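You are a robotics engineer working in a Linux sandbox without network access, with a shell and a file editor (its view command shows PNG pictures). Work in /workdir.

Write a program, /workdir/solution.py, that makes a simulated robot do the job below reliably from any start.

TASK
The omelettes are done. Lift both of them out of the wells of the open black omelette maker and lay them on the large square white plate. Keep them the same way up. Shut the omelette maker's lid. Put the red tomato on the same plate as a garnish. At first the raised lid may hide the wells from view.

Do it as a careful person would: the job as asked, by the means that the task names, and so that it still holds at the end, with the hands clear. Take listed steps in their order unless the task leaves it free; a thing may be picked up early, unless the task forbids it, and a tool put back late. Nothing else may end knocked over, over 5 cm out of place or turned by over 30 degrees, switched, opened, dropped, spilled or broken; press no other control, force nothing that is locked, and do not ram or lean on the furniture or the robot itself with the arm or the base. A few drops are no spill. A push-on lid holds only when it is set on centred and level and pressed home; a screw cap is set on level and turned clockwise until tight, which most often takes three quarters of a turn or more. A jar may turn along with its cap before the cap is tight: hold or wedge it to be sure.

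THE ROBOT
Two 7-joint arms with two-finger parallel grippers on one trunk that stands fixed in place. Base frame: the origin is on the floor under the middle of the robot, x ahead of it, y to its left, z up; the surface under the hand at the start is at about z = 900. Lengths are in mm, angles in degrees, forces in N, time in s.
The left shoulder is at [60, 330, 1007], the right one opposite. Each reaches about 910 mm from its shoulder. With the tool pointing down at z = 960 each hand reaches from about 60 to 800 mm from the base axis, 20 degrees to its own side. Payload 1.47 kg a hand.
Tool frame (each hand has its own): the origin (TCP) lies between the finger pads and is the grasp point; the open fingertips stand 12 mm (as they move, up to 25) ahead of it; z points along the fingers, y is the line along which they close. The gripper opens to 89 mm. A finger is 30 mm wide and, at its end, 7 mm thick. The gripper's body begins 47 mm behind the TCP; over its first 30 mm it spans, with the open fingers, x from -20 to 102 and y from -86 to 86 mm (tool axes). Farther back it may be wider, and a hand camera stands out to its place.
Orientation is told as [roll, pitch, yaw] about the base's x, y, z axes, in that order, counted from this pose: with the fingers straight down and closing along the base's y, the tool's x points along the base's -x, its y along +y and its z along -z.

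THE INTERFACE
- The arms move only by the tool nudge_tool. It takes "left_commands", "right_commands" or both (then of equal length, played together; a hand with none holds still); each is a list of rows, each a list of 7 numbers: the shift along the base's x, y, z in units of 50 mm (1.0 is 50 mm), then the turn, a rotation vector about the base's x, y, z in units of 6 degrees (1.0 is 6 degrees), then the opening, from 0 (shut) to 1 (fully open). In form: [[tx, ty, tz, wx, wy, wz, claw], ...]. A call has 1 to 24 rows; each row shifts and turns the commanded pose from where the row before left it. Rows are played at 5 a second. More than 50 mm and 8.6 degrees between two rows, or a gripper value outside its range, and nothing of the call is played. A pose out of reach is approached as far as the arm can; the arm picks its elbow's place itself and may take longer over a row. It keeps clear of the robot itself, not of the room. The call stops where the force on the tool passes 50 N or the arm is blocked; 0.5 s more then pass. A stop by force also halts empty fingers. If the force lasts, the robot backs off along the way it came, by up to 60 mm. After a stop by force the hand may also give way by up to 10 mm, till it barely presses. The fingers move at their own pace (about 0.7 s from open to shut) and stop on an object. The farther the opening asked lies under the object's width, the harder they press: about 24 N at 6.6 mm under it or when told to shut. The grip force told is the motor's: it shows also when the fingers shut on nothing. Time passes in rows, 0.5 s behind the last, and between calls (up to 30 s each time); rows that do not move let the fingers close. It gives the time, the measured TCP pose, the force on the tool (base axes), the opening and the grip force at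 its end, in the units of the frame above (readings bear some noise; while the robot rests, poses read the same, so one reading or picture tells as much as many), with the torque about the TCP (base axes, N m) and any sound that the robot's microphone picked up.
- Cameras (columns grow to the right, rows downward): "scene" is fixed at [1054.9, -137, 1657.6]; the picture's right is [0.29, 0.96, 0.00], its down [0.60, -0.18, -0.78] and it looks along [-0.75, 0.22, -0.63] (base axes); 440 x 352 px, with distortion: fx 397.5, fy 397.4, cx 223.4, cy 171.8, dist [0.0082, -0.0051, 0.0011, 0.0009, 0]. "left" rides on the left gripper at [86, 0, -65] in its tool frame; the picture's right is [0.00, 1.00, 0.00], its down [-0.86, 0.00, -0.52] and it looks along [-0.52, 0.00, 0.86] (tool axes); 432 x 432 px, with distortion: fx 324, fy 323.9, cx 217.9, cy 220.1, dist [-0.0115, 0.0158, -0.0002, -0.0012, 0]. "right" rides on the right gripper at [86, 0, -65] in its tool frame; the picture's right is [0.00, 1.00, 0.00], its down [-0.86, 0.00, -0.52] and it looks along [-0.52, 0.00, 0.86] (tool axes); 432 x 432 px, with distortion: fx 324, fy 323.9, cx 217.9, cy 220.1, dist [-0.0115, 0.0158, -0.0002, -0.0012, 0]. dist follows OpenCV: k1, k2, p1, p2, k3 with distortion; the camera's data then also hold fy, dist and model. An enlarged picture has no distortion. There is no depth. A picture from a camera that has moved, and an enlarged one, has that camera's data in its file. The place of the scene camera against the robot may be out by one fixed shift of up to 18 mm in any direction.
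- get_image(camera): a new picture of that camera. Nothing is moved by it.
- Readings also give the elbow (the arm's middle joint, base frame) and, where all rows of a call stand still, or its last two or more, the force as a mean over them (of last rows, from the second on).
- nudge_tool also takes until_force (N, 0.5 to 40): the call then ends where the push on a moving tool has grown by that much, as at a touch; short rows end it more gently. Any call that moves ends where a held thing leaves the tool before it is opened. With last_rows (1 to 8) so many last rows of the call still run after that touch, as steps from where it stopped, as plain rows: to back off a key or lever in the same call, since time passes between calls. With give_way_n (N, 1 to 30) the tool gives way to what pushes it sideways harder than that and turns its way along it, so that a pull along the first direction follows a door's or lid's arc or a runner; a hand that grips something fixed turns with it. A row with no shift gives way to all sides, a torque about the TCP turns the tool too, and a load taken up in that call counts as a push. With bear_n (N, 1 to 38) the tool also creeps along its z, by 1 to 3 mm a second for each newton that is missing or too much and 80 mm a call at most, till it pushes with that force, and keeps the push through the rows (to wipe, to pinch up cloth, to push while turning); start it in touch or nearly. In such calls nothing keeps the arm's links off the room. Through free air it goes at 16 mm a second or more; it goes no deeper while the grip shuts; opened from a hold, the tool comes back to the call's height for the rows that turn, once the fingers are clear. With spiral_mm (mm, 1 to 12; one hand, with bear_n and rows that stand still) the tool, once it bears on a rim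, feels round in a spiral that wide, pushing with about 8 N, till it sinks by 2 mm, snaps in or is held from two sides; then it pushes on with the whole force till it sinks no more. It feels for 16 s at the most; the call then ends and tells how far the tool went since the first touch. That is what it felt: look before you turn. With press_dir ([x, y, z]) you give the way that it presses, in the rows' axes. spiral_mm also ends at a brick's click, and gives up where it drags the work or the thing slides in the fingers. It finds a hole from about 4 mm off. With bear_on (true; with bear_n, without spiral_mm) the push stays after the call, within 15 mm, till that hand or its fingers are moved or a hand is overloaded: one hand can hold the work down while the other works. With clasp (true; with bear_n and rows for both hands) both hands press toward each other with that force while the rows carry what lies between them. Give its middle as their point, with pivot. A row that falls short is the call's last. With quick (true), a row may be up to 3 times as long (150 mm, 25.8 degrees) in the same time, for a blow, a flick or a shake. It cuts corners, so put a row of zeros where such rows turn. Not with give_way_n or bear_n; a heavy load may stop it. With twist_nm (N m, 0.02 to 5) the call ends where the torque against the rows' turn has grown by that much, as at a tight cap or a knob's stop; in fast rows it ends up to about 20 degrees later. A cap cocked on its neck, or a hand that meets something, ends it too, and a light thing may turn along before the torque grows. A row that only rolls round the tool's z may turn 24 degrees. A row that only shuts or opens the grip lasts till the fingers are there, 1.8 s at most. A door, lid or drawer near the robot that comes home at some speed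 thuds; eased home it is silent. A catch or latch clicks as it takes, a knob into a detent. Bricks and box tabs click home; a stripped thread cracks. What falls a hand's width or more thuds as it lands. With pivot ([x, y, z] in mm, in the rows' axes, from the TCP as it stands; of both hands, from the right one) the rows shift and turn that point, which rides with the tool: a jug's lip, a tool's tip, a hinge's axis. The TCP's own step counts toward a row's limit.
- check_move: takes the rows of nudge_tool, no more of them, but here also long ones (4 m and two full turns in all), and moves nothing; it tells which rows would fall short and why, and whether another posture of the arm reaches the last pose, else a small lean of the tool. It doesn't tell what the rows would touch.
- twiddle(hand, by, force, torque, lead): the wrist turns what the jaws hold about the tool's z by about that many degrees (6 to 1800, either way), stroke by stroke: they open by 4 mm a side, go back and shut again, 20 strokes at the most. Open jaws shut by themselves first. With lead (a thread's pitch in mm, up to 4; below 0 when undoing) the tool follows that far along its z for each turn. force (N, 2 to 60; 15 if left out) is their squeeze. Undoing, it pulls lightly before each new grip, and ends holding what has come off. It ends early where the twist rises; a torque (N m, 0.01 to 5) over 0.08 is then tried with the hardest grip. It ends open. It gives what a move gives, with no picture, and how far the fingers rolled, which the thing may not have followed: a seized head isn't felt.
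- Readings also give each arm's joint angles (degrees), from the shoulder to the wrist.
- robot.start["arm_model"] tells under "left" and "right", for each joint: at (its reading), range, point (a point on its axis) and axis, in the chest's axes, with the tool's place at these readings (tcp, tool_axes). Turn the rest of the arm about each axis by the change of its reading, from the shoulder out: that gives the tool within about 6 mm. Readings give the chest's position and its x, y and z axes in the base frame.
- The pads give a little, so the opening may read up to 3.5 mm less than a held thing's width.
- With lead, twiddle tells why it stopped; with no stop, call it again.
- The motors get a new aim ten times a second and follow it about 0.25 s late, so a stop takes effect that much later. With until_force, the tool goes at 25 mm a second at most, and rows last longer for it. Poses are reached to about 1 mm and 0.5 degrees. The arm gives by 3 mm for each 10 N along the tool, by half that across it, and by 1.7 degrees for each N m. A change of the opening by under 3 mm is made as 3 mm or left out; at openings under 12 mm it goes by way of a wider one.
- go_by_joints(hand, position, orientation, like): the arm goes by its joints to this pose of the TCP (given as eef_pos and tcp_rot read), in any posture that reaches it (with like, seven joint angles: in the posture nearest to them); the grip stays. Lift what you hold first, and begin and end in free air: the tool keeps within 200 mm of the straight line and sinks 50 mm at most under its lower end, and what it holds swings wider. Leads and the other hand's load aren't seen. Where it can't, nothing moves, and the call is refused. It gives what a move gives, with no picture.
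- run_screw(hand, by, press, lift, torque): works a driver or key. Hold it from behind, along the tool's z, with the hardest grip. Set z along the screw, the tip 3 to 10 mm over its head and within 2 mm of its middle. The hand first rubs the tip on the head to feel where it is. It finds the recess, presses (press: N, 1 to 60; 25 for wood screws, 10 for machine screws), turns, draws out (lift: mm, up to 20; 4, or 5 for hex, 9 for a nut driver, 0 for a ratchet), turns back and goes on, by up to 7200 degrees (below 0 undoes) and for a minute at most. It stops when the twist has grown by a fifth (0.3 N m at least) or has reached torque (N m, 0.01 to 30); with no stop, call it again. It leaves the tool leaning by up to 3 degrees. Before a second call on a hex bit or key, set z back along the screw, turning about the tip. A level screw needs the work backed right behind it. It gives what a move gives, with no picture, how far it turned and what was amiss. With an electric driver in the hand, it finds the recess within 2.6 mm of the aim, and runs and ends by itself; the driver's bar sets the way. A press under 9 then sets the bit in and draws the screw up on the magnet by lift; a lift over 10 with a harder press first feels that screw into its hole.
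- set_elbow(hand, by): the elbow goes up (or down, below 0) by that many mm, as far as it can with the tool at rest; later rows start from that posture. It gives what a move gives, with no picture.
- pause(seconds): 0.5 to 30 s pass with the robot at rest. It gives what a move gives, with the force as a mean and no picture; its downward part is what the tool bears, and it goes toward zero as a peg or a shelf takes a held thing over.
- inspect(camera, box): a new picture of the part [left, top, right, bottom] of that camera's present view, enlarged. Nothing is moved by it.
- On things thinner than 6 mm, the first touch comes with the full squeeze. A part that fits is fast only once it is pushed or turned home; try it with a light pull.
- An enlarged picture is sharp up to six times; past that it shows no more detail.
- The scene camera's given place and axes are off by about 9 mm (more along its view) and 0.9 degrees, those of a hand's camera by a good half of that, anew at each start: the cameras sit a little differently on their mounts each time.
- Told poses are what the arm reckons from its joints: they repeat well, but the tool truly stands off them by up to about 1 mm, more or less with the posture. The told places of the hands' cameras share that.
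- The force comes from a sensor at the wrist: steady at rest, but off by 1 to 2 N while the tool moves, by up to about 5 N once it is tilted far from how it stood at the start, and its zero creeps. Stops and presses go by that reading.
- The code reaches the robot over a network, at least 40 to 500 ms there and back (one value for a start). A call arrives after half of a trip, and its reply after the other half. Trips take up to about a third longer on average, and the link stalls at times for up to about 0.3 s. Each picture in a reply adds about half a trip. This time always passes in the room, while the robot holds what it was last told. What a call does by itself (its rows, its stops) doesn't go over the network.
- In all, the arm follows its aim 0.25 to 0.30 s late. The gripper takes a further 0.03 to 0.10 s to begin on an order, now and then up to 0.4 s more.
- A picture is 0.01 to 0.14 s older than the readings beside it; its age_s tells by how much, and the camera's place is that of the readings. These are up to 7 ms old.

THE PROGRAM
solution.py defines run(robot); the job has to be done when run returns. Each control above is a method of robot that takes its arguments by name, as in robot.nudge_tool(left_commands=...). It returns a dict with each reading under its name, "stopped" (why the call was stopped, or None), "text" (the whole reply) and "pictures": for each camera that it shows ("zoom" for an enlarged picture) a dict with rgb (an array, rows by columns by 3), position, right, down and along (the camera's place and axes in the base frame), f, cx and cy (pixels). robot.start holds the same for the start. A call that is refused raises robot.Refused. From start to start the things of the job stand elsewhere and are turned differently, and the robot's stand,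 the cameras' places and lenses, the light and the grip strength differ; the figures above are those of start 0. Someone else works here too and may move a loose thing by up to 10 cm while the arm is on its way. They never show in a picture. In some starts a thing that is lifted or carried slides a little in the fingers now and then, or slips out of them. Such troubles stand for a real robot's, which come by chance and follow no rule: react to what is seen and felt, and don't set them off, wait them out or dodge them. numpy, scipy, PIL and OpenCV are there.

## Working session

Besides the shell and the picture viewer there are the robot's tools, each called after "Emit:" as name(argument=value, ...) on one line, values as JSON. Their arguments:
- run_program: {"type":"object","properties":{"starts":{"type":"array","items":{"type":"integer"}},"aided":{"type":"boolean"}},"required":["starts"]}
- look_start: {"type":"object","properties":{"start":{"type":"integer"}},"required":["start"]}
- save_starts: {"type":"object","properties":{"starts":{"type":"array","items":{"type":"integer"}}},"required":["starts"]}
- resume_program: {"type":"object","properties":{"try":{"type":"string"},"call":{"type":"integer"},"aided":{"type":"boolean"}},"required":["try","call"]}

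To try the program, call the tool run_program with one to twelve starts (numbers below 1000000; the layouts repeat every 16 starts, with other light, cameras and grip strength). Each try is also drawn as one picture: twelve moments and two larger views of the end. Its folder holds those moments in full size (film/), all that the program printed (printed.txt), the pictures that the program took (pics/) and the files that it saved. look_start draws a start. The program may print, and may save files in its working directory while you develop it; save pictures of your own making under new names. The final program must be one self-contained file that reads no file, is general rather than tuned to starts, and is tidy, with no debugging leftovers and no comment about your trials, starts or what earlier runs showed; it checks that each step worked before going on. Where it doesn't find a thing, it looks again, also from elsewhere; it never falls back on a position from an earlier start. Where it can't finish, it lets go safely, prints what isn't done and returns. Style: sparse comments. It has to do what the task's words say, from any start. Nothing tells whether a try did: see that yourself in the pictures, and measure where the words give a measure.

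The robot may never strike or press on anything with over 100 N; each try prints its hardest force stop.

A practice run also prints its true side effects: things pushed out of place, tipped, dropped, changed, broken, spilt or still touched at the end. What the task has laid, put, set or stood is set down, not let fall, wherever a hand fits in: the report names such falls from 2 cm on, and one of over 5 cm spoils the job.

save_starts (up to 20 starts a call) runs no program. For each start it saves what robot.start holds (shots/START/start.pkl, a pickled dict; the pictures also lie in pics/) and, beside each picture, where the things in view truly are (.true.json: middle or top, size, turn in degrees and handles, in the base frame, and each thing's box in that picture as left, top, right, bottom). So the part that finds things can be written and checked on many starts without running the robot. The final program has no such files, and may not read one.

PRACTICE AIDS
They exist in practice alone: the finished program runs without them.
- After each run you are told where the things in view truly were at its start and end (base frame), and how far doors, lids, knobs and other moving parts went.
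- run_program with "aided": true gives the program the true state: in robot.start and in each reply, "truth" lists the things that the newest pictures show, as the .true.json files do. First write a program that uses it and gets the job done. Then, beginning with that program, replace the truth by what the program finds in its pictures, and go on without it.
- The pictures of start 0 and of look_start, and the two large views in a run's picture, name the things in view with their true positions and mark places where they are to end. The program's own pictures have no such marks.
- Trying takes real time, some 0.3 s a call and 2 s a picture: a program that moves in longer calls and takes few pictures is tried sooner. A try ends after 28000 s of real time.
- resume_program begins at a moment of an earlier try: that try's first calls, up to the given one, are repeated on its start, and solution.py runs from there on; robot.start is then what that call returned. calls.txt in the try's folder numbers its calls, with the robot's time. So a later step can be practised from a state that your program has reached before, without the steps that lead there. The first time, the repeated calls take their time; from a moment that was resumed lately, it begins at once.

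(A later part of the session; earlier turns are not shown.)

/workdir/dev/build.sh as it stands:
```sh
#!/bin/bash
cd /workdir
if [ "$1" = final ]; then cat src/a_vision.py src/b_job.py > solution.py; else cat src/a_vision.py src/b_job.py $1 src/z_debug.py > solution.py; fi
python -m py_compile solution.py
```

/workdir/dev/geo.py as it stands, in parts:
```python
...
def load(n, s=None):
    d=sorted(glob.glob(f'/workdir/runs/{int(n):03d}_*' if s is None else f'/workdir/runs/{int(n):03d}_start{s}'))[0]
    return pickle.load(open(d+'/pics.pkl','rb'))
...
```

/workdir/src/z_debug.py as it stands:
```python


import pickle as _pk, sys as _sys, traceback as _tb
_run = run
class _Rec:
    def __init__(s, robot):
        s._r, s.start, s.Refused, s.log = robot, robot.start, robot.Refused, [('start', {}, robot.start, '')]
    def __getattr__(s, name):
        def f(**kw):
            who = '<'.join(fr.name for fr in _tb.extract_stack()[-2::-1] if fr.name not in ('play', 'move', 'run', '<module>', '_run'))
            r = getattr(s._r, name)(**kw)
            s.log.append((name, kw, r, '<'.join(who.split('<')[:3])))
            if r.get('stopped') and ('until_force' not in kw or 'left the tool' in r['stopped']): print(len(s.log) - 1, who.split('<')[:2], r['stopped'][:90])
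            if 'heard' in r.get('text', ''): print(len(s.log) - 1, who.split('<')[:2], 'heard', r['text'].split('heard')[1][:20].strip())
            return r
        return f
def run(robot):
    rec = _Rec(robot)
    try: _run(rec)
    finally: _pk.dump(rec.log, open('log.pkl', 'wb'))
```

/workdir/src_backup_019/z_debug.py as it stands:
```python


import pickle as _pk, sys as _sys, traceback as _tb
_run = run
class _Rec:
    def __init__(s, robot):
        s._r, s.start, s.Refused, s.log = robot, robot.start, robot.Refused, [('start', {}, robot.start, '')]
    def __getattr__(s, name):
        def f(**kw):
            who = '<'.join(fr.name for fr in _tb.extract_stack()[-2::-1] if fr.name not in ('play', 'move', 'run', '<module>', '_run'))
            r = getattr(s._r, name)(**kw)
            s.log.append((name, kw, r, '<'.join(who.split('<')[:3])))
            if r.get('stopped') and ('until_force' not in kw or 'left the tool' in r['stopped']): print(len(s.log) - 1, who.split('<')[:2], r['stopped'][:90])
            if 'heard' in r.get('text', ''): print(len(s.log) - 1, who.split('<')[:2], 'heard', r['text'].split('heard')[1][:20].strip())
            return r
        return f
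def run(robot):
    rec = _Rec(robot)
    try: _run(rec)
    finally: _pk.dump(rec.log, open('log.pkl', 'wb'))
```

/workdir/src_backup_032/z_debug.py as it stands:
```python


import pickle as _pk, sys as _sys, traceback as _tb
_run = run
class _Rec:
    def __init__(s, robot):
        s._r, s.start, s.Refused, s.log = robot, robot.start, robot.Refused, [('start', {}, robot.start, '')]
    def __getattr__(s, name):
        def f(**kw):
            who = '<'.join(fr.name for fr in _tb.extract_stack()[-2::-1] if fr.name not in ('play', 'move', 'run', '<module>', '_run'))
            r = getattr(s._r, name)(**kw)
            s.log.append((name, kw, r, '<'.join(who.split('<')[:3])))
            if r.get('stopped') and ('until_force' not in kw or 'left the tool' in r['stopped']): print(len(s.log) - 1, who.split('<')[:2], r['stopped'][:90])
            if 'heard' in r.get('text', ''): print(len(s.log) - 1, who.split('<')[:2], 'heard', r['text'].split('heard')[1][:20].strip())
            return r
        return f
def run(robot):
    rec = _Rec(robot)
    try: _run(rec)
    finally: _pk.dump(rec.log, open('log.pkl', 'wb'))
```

View /workdir/dev/v2.png

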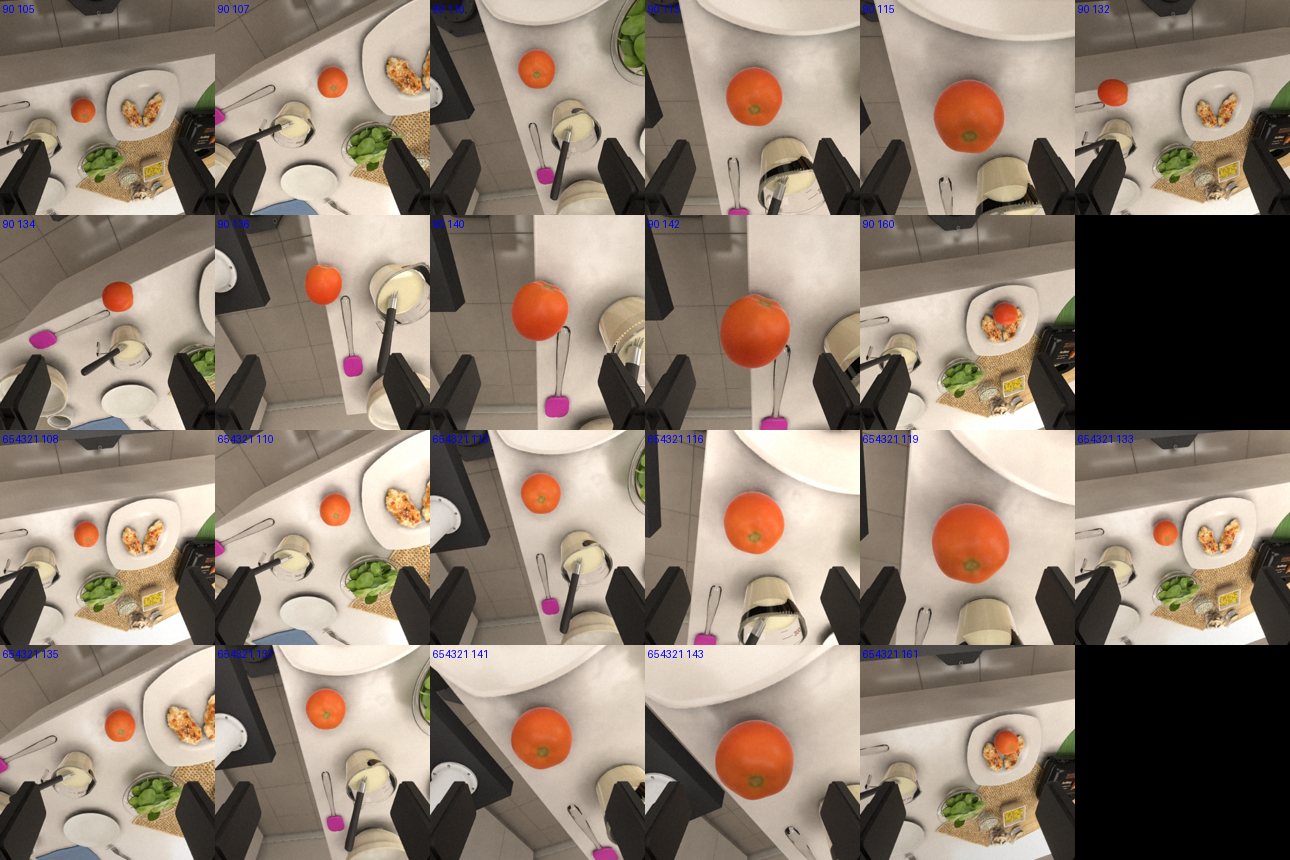

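View /workdir/dev/v.png

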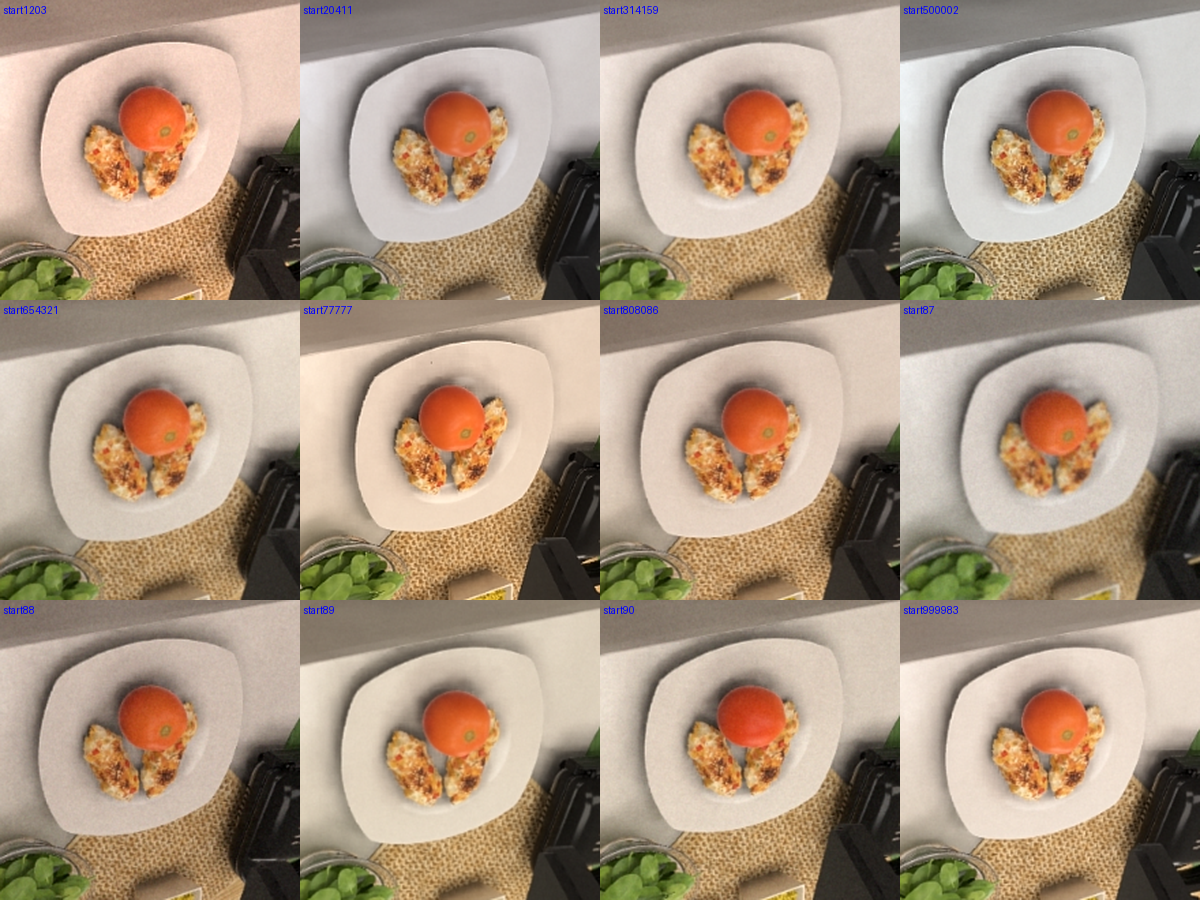

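```bash
cd /workdir && cp solution.py dev/final_036.py && dev/build.sh
```

```text
(no output)
```

Emit:
run_program(starts=[90,654321])

```text
start 90: the program ran to its end; ended at 187 s after 110 calls; force stops 0; side effects: none; picture: runs/037_start90/film.png
truly, at the start (base frame, mm): omelette middle [625.0, 112.0, 948.0]; square dinner plate middle [496.0, -84.0, 915.0], turned 89.0 degrees; omelette middle [648.0, 212.0, 948.0]; omelette maker lid middle [539.0, 183.0, 1038.0], turned to 99.0 degrees (shut 0.0, open 99.0); tomato middle [449.0, -275.0, 934.0]; omelette maker switch middle [519.0, 188.0, 1032.0], turned to -11.0 degrees (shut -11.0, open 11.0); spinach leaf middle [596.0, -227.0, 979.0], turned -167.0 degrees; spinach leaf middle [609.0, -234.0, 975.0], turned -8.0 degrees
truly, at the end (base frame, mm): omelette middle [516.0, -122.0, 919.0]; square dinner plate middle [496.0, -85.0, 915.0], turned 89.0 degrees; omelette middle [515.0, -51.0, 919.0]; omelette maker lid middle [654.0, 160.0, 970.0], turned to -0.0 degrees (shut 0.0, open 99.0); tomato middle [452.0, -86.0, 942.0]; omelette maker switch middle [652.0, 161.0, 991.0], turned to -11.0 degrees (shut -11.0, open 11.0); small whisk middle [477.0, -429.0, 982.0], turned 91.0 degrees; parsley bunch middle [616.0, 393.0, 962.0], turned 90.0 degrees; measuring jug middle [496.0, -415.0, 941.0], turned -112.0 degrees; leaf-shaped mat middle [595.0, 358.0, 901.0], its own corners [[811.0, 200.0, 902.0], [746.0, 441.0, 901.0], [505.0, 545.0, 901.0], [474.0, 193.0, 901.0]], 100% lying open; omelette maker cord middle [522.0, 477.0, 917.0]; omelette maker middle [671.0, 156.0, 932.0], turned 79.0 degrees; spinach leaf middle [596.0, -227.0, 979.0], turned -167.0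 degrees; spinach leaf middle [621.0, -265.0, 984.0], turned 131.0 degrees; spinach leaf middle [604.0, -253.0, 968.0], turned -20.0 degrees; spinach leaf middle [609.0, -234.0, 975.0], turned -8.0 degrees
truly, parts that move: omelette maker lid turns from 0 (shut) to 99 (open) degrees: 99 at the start, -0 to 99 on the way, -0 at the end; omelette maker switch turns from -11 (shut) to 11 (open) degrees: -11 at the start, -11 to -11 on the way, -11 at the end
75 ['jaws', 'lower_lid'] heard : thud
Both omelettes and the tomato are on the plate, and the lid is shut.

start 654321: the program ran to its end; ended at 232 s after 133 calls; force stops 0; side effects: none; picture: runs/037_start654321/film.png
truly, at the start (base frame, mm): omelette middle [575.0, 112.0, 948.0]; square dinner plate middle [446.0, -84.0, 915.0], turned 89.0 degrees; omelette middle [598.0, 212.0, 948.0]; omelette maker lid middle [489.0, 184.0, 1038.0], turned to 99.0 degrees (shut 0.0, open 99.0); tomato middle [387.0, -262.0, 934.0]; omelette maker switch middle [469.0, 188.0, 1032.0], turned to -11.0 degrees (shut -11.0, open 11.0); spinach leaf middle [546.0, -227.0, 979.0], turned -167.0 degrees; spinach leaf middle [559.0, -234.0, 975.0], turned -8.0 degrees; spinach leaf middle [564.0, -235.0, 970.0], turned -38.0 degrees; spinach leaf middle [553.0, -229.0, 954.0], turned 68.0 degrees; spinach leaf middle [554.0, -253.0, 968.0], turned -20.0 degrees; spinach leaf middle [571.0, -265.0, 984.0], turned 131.0 degrees; spinach leaf middle [595.0, -229.0, 988.0], turned -95.0 degrees; spinach leaf middle [578.0, -203.0, 958.0], turned -119.0 degrees; spinach leaf middle [588.0, -239.0, 978.0], turned -87.0 degrees; spinach leaf middle [599.0, -209.0, 971.0], turned 100.0 degrees
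truly, at the end (base frame, mm): omelette middle [458.0, -121.0, 918.0]; square dinner plate middle [446.0, -84.0, 915.0], turned 89.0 degrees; omelette middle [458.0, -50.0, 919.0]; omelette maker lid middle [602.0, 161.0, 970.0], turned to -0.0 degrees (shut 0.0, open 99.0); tomato middle [396.0, -93.0, 942.0]; omelette maker switch middle [600.0, 162.0, 991.0], turned to -11.0 degrees (shut -11.0, open 11.0); parsley bunch middle [565.0, 393.0, 962.0], turned 90.0 degrees; small whisk middle [427.0, -429.0, 982.0], turned 91.0 degrees; leaf-shaped mat middle [545.0, 358.0, 901.0], its own corners [[761.0, 200.0, 902.0], [696.0, 441.0, 901.0], [455.0, 545.0, 901.0], [424.0, 193.0, 901.0]], 100% lying open; omelette maker cord middle [471.0, 478.0, 917.0]; omelette maker middle [619.0, 157.0, 932.0], turned 78.0 degrees; measuring jug middle [447.0, -415.0, 941.0], turned -112.0 degrees; spinach leaf middle [546.0, -227.0, 979.0], turned -167.0 degrees; spinach leaf middle [571.0, -265.0, 984.0], turned 131.0 degrees; spinach leaf middle [554.0, -253.0, 968.0], turned -20.0 degrees; spinach leaf middle [559.0, -234.0, 975.0], turned -8.0 degrees
truly, parts that move: omelette maker lid turns from 0 (shut) to 99 (open) degrees: 99 at the start, -0 to 99 on the way, -0 at the end; omelette maker switch turns from -11 (shut) to 11 (open) degrees: -11 at the start, -11 to -11 on the way, -11 at the end
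77 ['jaws', 'lower_lid'] heard : thud
102 ['lay_tomato', 'garnish'] stopped in row 4 (right hand): the held thing left the tool; the commanded pose is now the
122 ['jaws', 'close_on_tomato'] stopped in row 1 (right hand): the held thing left the tool; the commanded pose is now the
Both omelettes and the tomato are on the plate, and the lid is shut.
```

```bash
cd /workdir && python dev/log.py 37:90 93 106; echo; python dev/log.py 37:654321 95 128; echo; python dev/log.py 20:46 94 104; echo;  python dev/log.py 31:58 94 106; python - <<'EOF'
import pickle
L=pickle.load(open('/workdir/runs/037_start654321/log.pkl','rb'))
print(L[102][2]['text']); print(L[122][2]['text'][:700])
EOF
```

```text
93 161.2 r take_tomato<garnish [ 447.6 -275.3  995.5] [  0.   0. -90.] F [-0.2  0.   0.5] w 88.8 g 0.1  
94 get_image {'camera': 'right'} ['take_tomato']
95 164.5 r take_tomato<garnish [ 448.2 -276.4  940.6] [ -0.  -0. -90.] F [-0.4 -0.2  0. ] w 88.8 g 0.0  
96 165.6 r jaws<close_on_tomato [ 448.1 -276.3  940.8] [ -0.  -1. -90.] F [-0.1  0.   0.2] w 75.8 g 0.0  
97 166.9 r jaws<close_on_tomato [ 448.2 -276.3  940.8] [ -0.  -1. -90.] F [-0.3 -0.2  0.3] w 72.9 g 0.0  
98 168.2 r jaws<close_on_tomato [ 448.2 -276.3  940.8] [ -0.  -1. -90.] F [-0.2  0.1  0. ] w 69.9 g 0.1  
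99 169.5 r jaws<close_on_tomato [ 448.2 -276.3  940.8] [ -0.  -1. -90.] F [-0.1 -0.1  0.4] w 67.0 g 0.3  
100 170.5 r jaws<close_on_tomato [ 448.3 -276.3  941.4] [ -0.  -1. -90.] F [0.1 0.  1.2] w 64.4 g 4.7  
101 172.0 r lay_tomato<garnish [ 447.9 -276.4  985.7] [ -0.  -1. -90.] F [ 0.1  0.2 -1.7] w 64.0 g 4.5  
102 174.2 r lay_tomato<garnish [451.7 -86.7 985.5] [  0.   0. -90.] F [ 0.1 -0.1 -1.4] w 64.0 g 4.3  
103 get_image {'camera': 'left'} ['lay_tomato']
104 175.4 r lay_tomato<garnish [452.5 -87.  975. ] [ -0.  -0. -90.] F [-0.2 -0.1 -1.4] w 64.0 g 4.8  
105 178.3 r lower<lay_tomato [452.2 -87.1 949.6] [ -0.  -0. -90.] F [-0.2 -0.2 -0.5] w 64.0 g 4.5 and): the force on the tool change 
106 179.5 r jaws<garnish [452.3 -87.  949.8] [ -0.  -0. -90.] F [ 0.1 -0.2  0.2] w 79.9 g 0.0  

95 get_image {'camera': 'right'} ['take_tomato']
96 173.1 r take_tomato<garnish [ 386.4 -262.1  941. ] [ -0.   0. -75.] F [-0.3 -0.1 -0.1] w 88.8 g 0.0  
97 174.2 r jaws<close_on_tomato [ 386.4 -262.1  941.1] [ -0.   0. -75.] F [-0.3  0.3  0. ] w 75.9 g 0.0  
98 175.6 r jaws<close_on_tomato [ 386.4 -262.1  941. ] [ -0.   0. -75.] F [-0.3  0.3  0.2] w 72.9 g 0.1  
99 176.5 r jaws<close_on_tomato [ 386.4 -262.1  941. ] [ -0.   0. -75.] F [0.  0.2 0.2] w 69.9 g 0.0  
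100 177.3 r jaws<close_on_tomato [ 386.6 -262.   941.3] [ -0.   0. -75.] F [0.1 0.3 0. ] w 67.2 g 0.2  
101 178.9 r jaws<close_on_tomato [ 386.7 -262.1  941.7] [ -0.   0. -75.] F [-0.3  0.7  1.8] w 63.9 g 8.7  
102 180.6 r lay_tomato<garnish [ 386.8 -262.3  985.4] [ -0.   0. -75.] F [-0.4  0.4 -0.3] w 62.4 g 0.0 nd): the held thing left the tool; 
103 181.6 r jaws<garnish [ 387.  -262.3  985. ] [ -0.   0. -75.] F [-0.5  0.2 -0.2] w 80.4 g 0.3  
104 183.1 r travel<garnish [ 386.7 -262.1 1116.1] [  0.   0. -75.] F [0.2 0.6 0.1] w 80.4 g 0.0  
105 185.2 r travel<garnish [ 386.8 -262.5 1169.7] [  -0.    0. -120.] F [-0.3  0.3 -0.2] w 80.4 g 0.0  
106 189.2 r travel<watch_plate [ 252.9 -275.6 1259.4] [15.  1. -5.] F [-0.2  0.7 -0.3] w 88.8 g 0.0  
107 get_image {'camera': 'right'} ['watch_plate']
108 191.1 r travel<take_tomato [ 334.7 -261.5 1199.4] [ -0.   0. -25.] F [ 0.2 -0.1  0. ] w 88.8 g 0.0  
109 get_image {'camera': 'right'} ['take_tomato']
110 194.4 r travel<take_tomato [ 386.2 -259.5 1150.3] [  -0.    0. -100.] F [-0.6  0.   0.4] w 88.8 g 0.1  
111 get_image {'camera': 'right'} ['take_tomato']
112 196.3 r travel<take_tomato [ 388.9 -258.3 1115.4] [  0.   0. -75.] F [-0.4  0.3  0. ] w 88.8 g 0.0  
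113 200.2 r take_tomato<garnish [ 388.8 -258.  1038.3] [  0.   0. -75.] F [-0.4  0.3 -0.8] w 88.8 g 0.1  
114 get_image {'camera': 'right'} ['take_tomato']
115 203.1 r take_tomato<garnish [ 388.6 -260.8  994.5] [ -0.  -0. -75.] F [-0.3  0.4  0.2] w 88.8 g 0.1  
116 get_image {'camera': 'right'} ['take_tomato']
117 206.5 r take_tomato<garnish [ 388.7 -260.8  940.7] [ -0.   0. -75.] F [-0.1  0.4 -0.5] w 88.8 g 0.0  
118 207.6 r jaws<close_on_tomato [ 388.5 -260.8  940.8] [ -0.   0. -75.] F [-0.3  0.1 -0.1] w 75.9 g 0.0  
119 209.0 r jaws<close_on_tomato [ 388.5 -260.8  940.8] [ -0.   0. -75.] F [-0.3  0.4 -0.1] w 72.9 g 0.0  
120 210.4 r jaws<close_on_tomato [ 388.5 -260.8  940.8] [ -0.   0. -75.] F [-0.2  0.4 -0.3] w 69.9 g 0.0  
121 211.8 r jaws<close_on_tomato [ 388.7 -260.8  941. ] [ -0.   0. -75.] F [-0.2  0.2 -0.3] w 67.2 g 0.4  
122 213.4 r jaws<close_on_tomato [ 388.8 -260.8  941.6] [ -0.   0. -75.] F [-0.1  0.3  0.5] w 65.1 g 3.5 nd): the held thing left the tool; 
123 215.0 r jaws<close_on_tomato [ 388.9 -260.7  941.8] [ -0.   0. -75.] F [-0.3  0.6  2. ] w 63.6 g 9.8  
124 216.5 r lay_tomato<garnish [ 388.3 -260.8  986.6] [ -0.   0. -75.] F [-0.3  0.2 -2.3] w 63.3 g 9.4  
125 218.8 r lay_tomato<garnish [395.2 -91.2 986.3] [  0.   0. -90.] F [ 0.   0.1 -1.9] w 63.3 g 9.1  
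126 get_image {'camera': 'left'} ['lay_tomato']
127 220.2 r lay_tomato<garnish [395.4 -93.3 974.9] [ -0.  -0. -90.] F [-0.5  0.4 -1.8] w 63.3 g 8.6  
128 223.0 r lower<lay_tomato [395.3 -92.2 950.6] [ -0.  -0. -90.] F [ 0.   0.4 -1. ] w 63.3 g 8.8 and): the force on the tool change 

94 get_image {'camera': 'right'} ['take_tomato']
95 207.3 r take_tomato<garnish [ 371.1 -207.7  940.8] [  -0.   -0. -180.] F [-0.1 -0.3 -0.6] w 88.8 g 0.1  
96 208.7 r jaws<take_tomato [ 370.9 -207.5  940.9] [  -0.    0. -180.] F [-0.2 -0.3 -0.6] w 75.9 g 0.0  
97 210.0 r jaws<take_tomato [ 370.9 -207.5  940.9] [  -0.    0. -180.] F [-0.3 -0.2 -0.6] w 72.8 g 0.1  
98 211.8 r jaws<take_tomato [ 370.9 -207.5  940.9] [  -0.    0. -180.] F [-0.4 -0.3 -0.6] w 70.0 g 0.0  
99 213.6 r jaws<take_tomato [ 370.9 -207.5  941. ] [  -0.    0. -180.] F [-0.4 -0.3 -0.3] w 67.2 g 0.7  
100 215.8 r jaws<take_tomato [ 371.  -207.5  941.1] [  -0.    0. -180.] F [-0.5 -0.6  1.7] w 65.2 g 5.7  
101 218.0 r lay_tomato<garnish [ 371.2 -207.3  985. ] [  -0.    0. -180.] F [ 0.2 -0.4 -0.7] w 64.1 g 0.0 nd): the held thing left the tool; 
102 219.5 r jaws<garnish [ 371.1 -207.3  984.9] [  -0.    0. -180.] F [ 0.1 -0.4 -0.7] w 80.1 g 0.0  
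103 221.4 r travel<garnish [ 370.8 -207.  1114.9] [  -0.    0. -180.] F [ 0.  -0.3 -0.5] w 80.1 g 0.0  
104 224.4 r travel<garnish [ 371.3 -207.2 1169.9] [   0.    0. -120.] F [-0.4 -0.3 -1. ] w 80.1 g 0.1  

94 get_image {'camera': 'right'} ['take_tomato']
95 194.7 r take_tomato<garnish [ 449.2 -276.4  940.9] [  0.  -0. -75.] F [-0.1  0.   0.5] w 88.8 g 0.0  
96 196.0 r jaws<close_on_tomato [ 449.1 -276.5  941. ] [ -0.   0. -75.] F [-0.1 -0.1  0.4] w 76.0 g 0.0  
97 197.7 r jaws<close_on_tomato [ 449.1 -276.5  941. ] [ -0.   0. -75.] F [-0.1 -0.1  0.4] w 72.8 g 0.0  
98 198.8 r jaws<close_on_tomato [ 449.1 -276.5  941. ] [ -0.   0. -75.] F [-0.1 -0.1  0.3] w 70.0 g 0.1  
99 199.9 r jaws<close_on_tomato [ 449.2 -276.4  941.1] [ -0.   0. -75.] F [-0.1 -0.1  0.4] w 66.8 g 0.4  
100 201.5 r jaws<close_on_tomato [ 449.2 -276.4  941.4] [ -0.   0. -75.] F [0.1 0.  1.2] w 64.8 g 2.7  
101 202.6 r jaws<close_on_tomato [ 449.1 -276.5  941.1] [ -0.   0. -75.] F [-0.2  0.   0.4] w 68.0 g 0.0  
102 203.9 r jaws<close_on_tomato [ 449.3 -276.5  941.6] [ -0.   0. -75.] F [0.2 0.2 1.5] w 64.0 g 5.4  
103 205.6 r lay_tomato<garnish [ 448.9 -276.4  985.6] [  0.   0. -75.] F [-0.4  0.2  0.3] w 62.0 g 0.0 nd): the held thing left the tool; 
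104 206.9 r jaws<garnish [ 448.9 -276.4  985.7] [  0.   0. -75.] F [-0.1  0.2  0.1] w 80.0 g 0.1  
105 208.6 r travel<garnish [ 448.4 -276.3 1114.6] [  0.   0. -75.] F [0.  0.  0.2] w 80.0 g 0.1  
106 210.8 r travel<garnish [ 448.2 -276.6 1170.2] [   0.   -0. -120.] F [-0.5  0.1  0.2] w 80.0 g 0.0  
clock: 180.6
left_eef_pos: [363.8, 269.6, 1241.0]
left_tcp_rot: [-0.3, 0.0, -11.4]
left_wrist_force: [-0.2, 0.1, 0.6]
left_torque: [-0.02, -0.04, -0.02]
left_width: 88.8
left_grip_force: 0.0
left_joint angles: [27.2, -22.7, -10.4, 92.2, -4.0, 110.1, -175.1]
left_elbow: [6.0, 368.0, 1297.1]
right_eef_pos: [386.8, -262.3, 985.4]
right_tcp_rot: [-0.1, 0.2, -75.3]
right_wrist_force: [-0.4, 0.4, -0.3]
right_torque: [-0.06, -0.05, -0.02]
right_width: 62.4
right_grip_force: 0.0
right_joint angles: [19.8, -27.6, -7.1, 139.8, -3.3, 67.7, -90.0]
right_elbow: [-22.1, -366.0, 1291.0]
right joints allow a turn about the tool's z of: [340.0, -150.0]
chest position: [0.0, 0.1, 1006.8]
chest axes: [[1.0, 0.0, 0.0], [0.0, 1.0, 0.0], [0.0, 0.0, 1.0]]
stopped in row 4 (right hand): the held thing left the tool; the commanded pose is now the measured one
clock: 213.4
left_eef_pos: [363.9, 269.5, 1240.9]
left_tcp_rot: [-0.3, 0.0, -11.4]
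left_wrist_force: [0.2, 0.4, 0.8]
left_mean force: [0.39, 0.5, 0.72]
left_torque: [-0.06, 0.03, -0.01]
left_width: 88.8
left_grip_force: 0.0
left_joint angles: [27.2, -22.7, -10.4, 92.2, -4.0, 110.1, -175.1]
left_elbow: [6.0, 368.0, 1297.1]
right_eef_pos: [388.8, -260.8, 941.6]
right_tcp_rot: [-0.3, 0.3, -75.1]
right_wrist_force: [-0.1, 0.3, 0.5]
right_mean force: [-0.04, 0.38, 0.37]
right_torque: [-0.03, -0.02, 0.02]
right_width: 65.1
right_grip_force: 3.5
right_joint angles: [26.3, -25.1, -13.5, 144.8, -6.2, 60.1, -87.7]
right_elbow: [-4.9, -375.9, 1294.0]
right joints allow a turn about the tool's z of: [32
```

```bash
cd /workdir && cat > solution.py <<'EOF'
import numpy as np
def run(robot):
    def go(rows, o, tag):
        r = robot.nudge_tool(right_commands=[[x/50, y/50, z/50, 0, 0, 0, o/89] for x, y, z in rows])
        print(tag, r['right_eef_pos'], 'w', r['right_width'], 'g', r['right_grip_force'], 'F', r['right_wrist_force'], (r['stopped'] or '')[:60])
        return r
    for o in (64.7, 65.2, 65.6):
        go([(0, 0, 0)], 70, 'open')
        go([(0, 0, 0)], o, f'close {o}')
        r = go([(0, 0, 11)], o, 'lift')
        for step in (25, 25, 40):
            if r['right_grip_force'] < 1: break
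            r = go([(step, 0, 0), (-step, 0, 0), (0, -step, 0), (0, step, 0)] * 3, o, f'shake {step}')
        if r['right_grip_force'] < 1: break
        go([(0, 0, -3.6)] * 3, o, 'down')
EOF
```

```text
(no output)
```

Emit:
resume_program(try="037_start90", call=99)

```text
start 90: the program ran to its end; ended at 185 s after 10 calls; force stops 0; side effects: tomato is still touched; picture: runs/038_start90/film.png
truly, at the start (base frame, mm): omelette middle [625.0, 112.0, 948.0]; square dinner plate middle [496.0, -84.0, 915.0], turned 89.0 degrees; omelette middle [648.0, 212.0, 948.0]; omelette maker lid middle [539.0, 183.0, 1038.0], turned to 99.0 degrees (shut 0.0, open 99.0); tomato middle [449.0, -275.0, 934.0]; omelette maker switch middle [519.0, 188.0, 1032.0], turned to -11.0 degrees (shut -11.0, open 11.0); spinach leaf middle [596.0, -227.0, 979.0], turned -167.0 degrees; spinach leaf middle [609.0, -234.0, 975.0], turned -8.0 degrees
truly, at the end (base frame, mm): omelette middle [516.0, -122.0, 919.0]; square dinner plate middle [496.0, -85.0, 915.0], turned 89.0 degrees; omelette middle [515.0, -51.0, 920.0]; omelette maker lid middle [654.0, 160.0, 970.0], turned to -0.0 degrees (shut 0.0, open 99.0); tomato middle [448.0, -275.0, 944.0]; measuring jug middle [496.0, -415.0, 941.0], turned -112.0 degrees; spinach leaf middle [596.0, -227.0, 979.0], turned -167.0 degrees; spinach leaf middle [604.0, -253.0, 968.0], turned -20.0 degrees; spinach leaf middle [603.0, -229.0, 954.0], turned 68.0 degrees; spinach leaf middle [616.0, -280.0, 958.0], turned 164.0 degrees; spinach leaf middle [609.0, -234.0, 975.0], turned -8.0 degrees; spinach leaf middle [614.0, -235.0, 970.0], turned -38.0 degrees; spinach leaf middle [621.0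, -265.0, 984.0], turned 131.0 degrees; spinach leaf middle [632.0, -294.0, 970.0], turned 97.0 degrees; spinach leaf middle [628.0, -203.0, 958.0], turned -119.0 degrees; spinach leaf middle [639.0, -295.0, 963.0], turned 13.0 degrees
truly, parts that move: omelette maker lid turns from 0 (shut) to 99 (open) degrees: 99 at the start, -0 to 99 on the way, -0 at the end; omelette maker switch turns from -11 (shut) to 11 (open) degrees: -11 at the start, -11 to -11 on the way, -11 at the end
open [448.0, -276.3, 940.6] w 69.9 g 0.1 F [-0.2, 0.0, 0.4] 
close 64.7 [448.1, -276.3, 941.1] w 64.4 g 4.6 F [-0.1, 0.1, 0.8] 
lift [447.8, -276.4, 951.9] w 64.4 g 4.5 F [-0.2, 0.0, -1.5] 
shake 25 [448.5, -277.0, 951.4] w 64.4 g 4.6 F [0.1, 0.2, -1.8] 
shake 25 [447.7, -277.0, 951.4] w 64.4 g 4.3 F [0.1, -0.2, -1.7] 
shake 40 [447.5, -276.3, 951.2] w 64.4 g 4.2 F [-0.1, -0.2, -1.7] 
down [448.1, -276.2, 941.4] w 64.4 g 5.0 F [-0.3, 0.1, -0.4] 
open [448.1, -276.1, 940.4] w 70.3 g 0.2 F [-0.2, -0.1, 0.1] 
close 65.2 [448.0, -276.1, 940.5] w 65.9 g 1.5 F [-0.3, -0.2, 0.3] 
lift [447.2, -276.3, 951.0] w 65.5 g 0.6 F [-0.2, -0.1, -1.6]
```

```bash
cd /workdir && dev/build.sh final && cmp solution.py dev/final_036.py && md5sum solution.py
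```

```text
be6a7ad6f588e5e3f815ab4ba072ed55  solution.py
```

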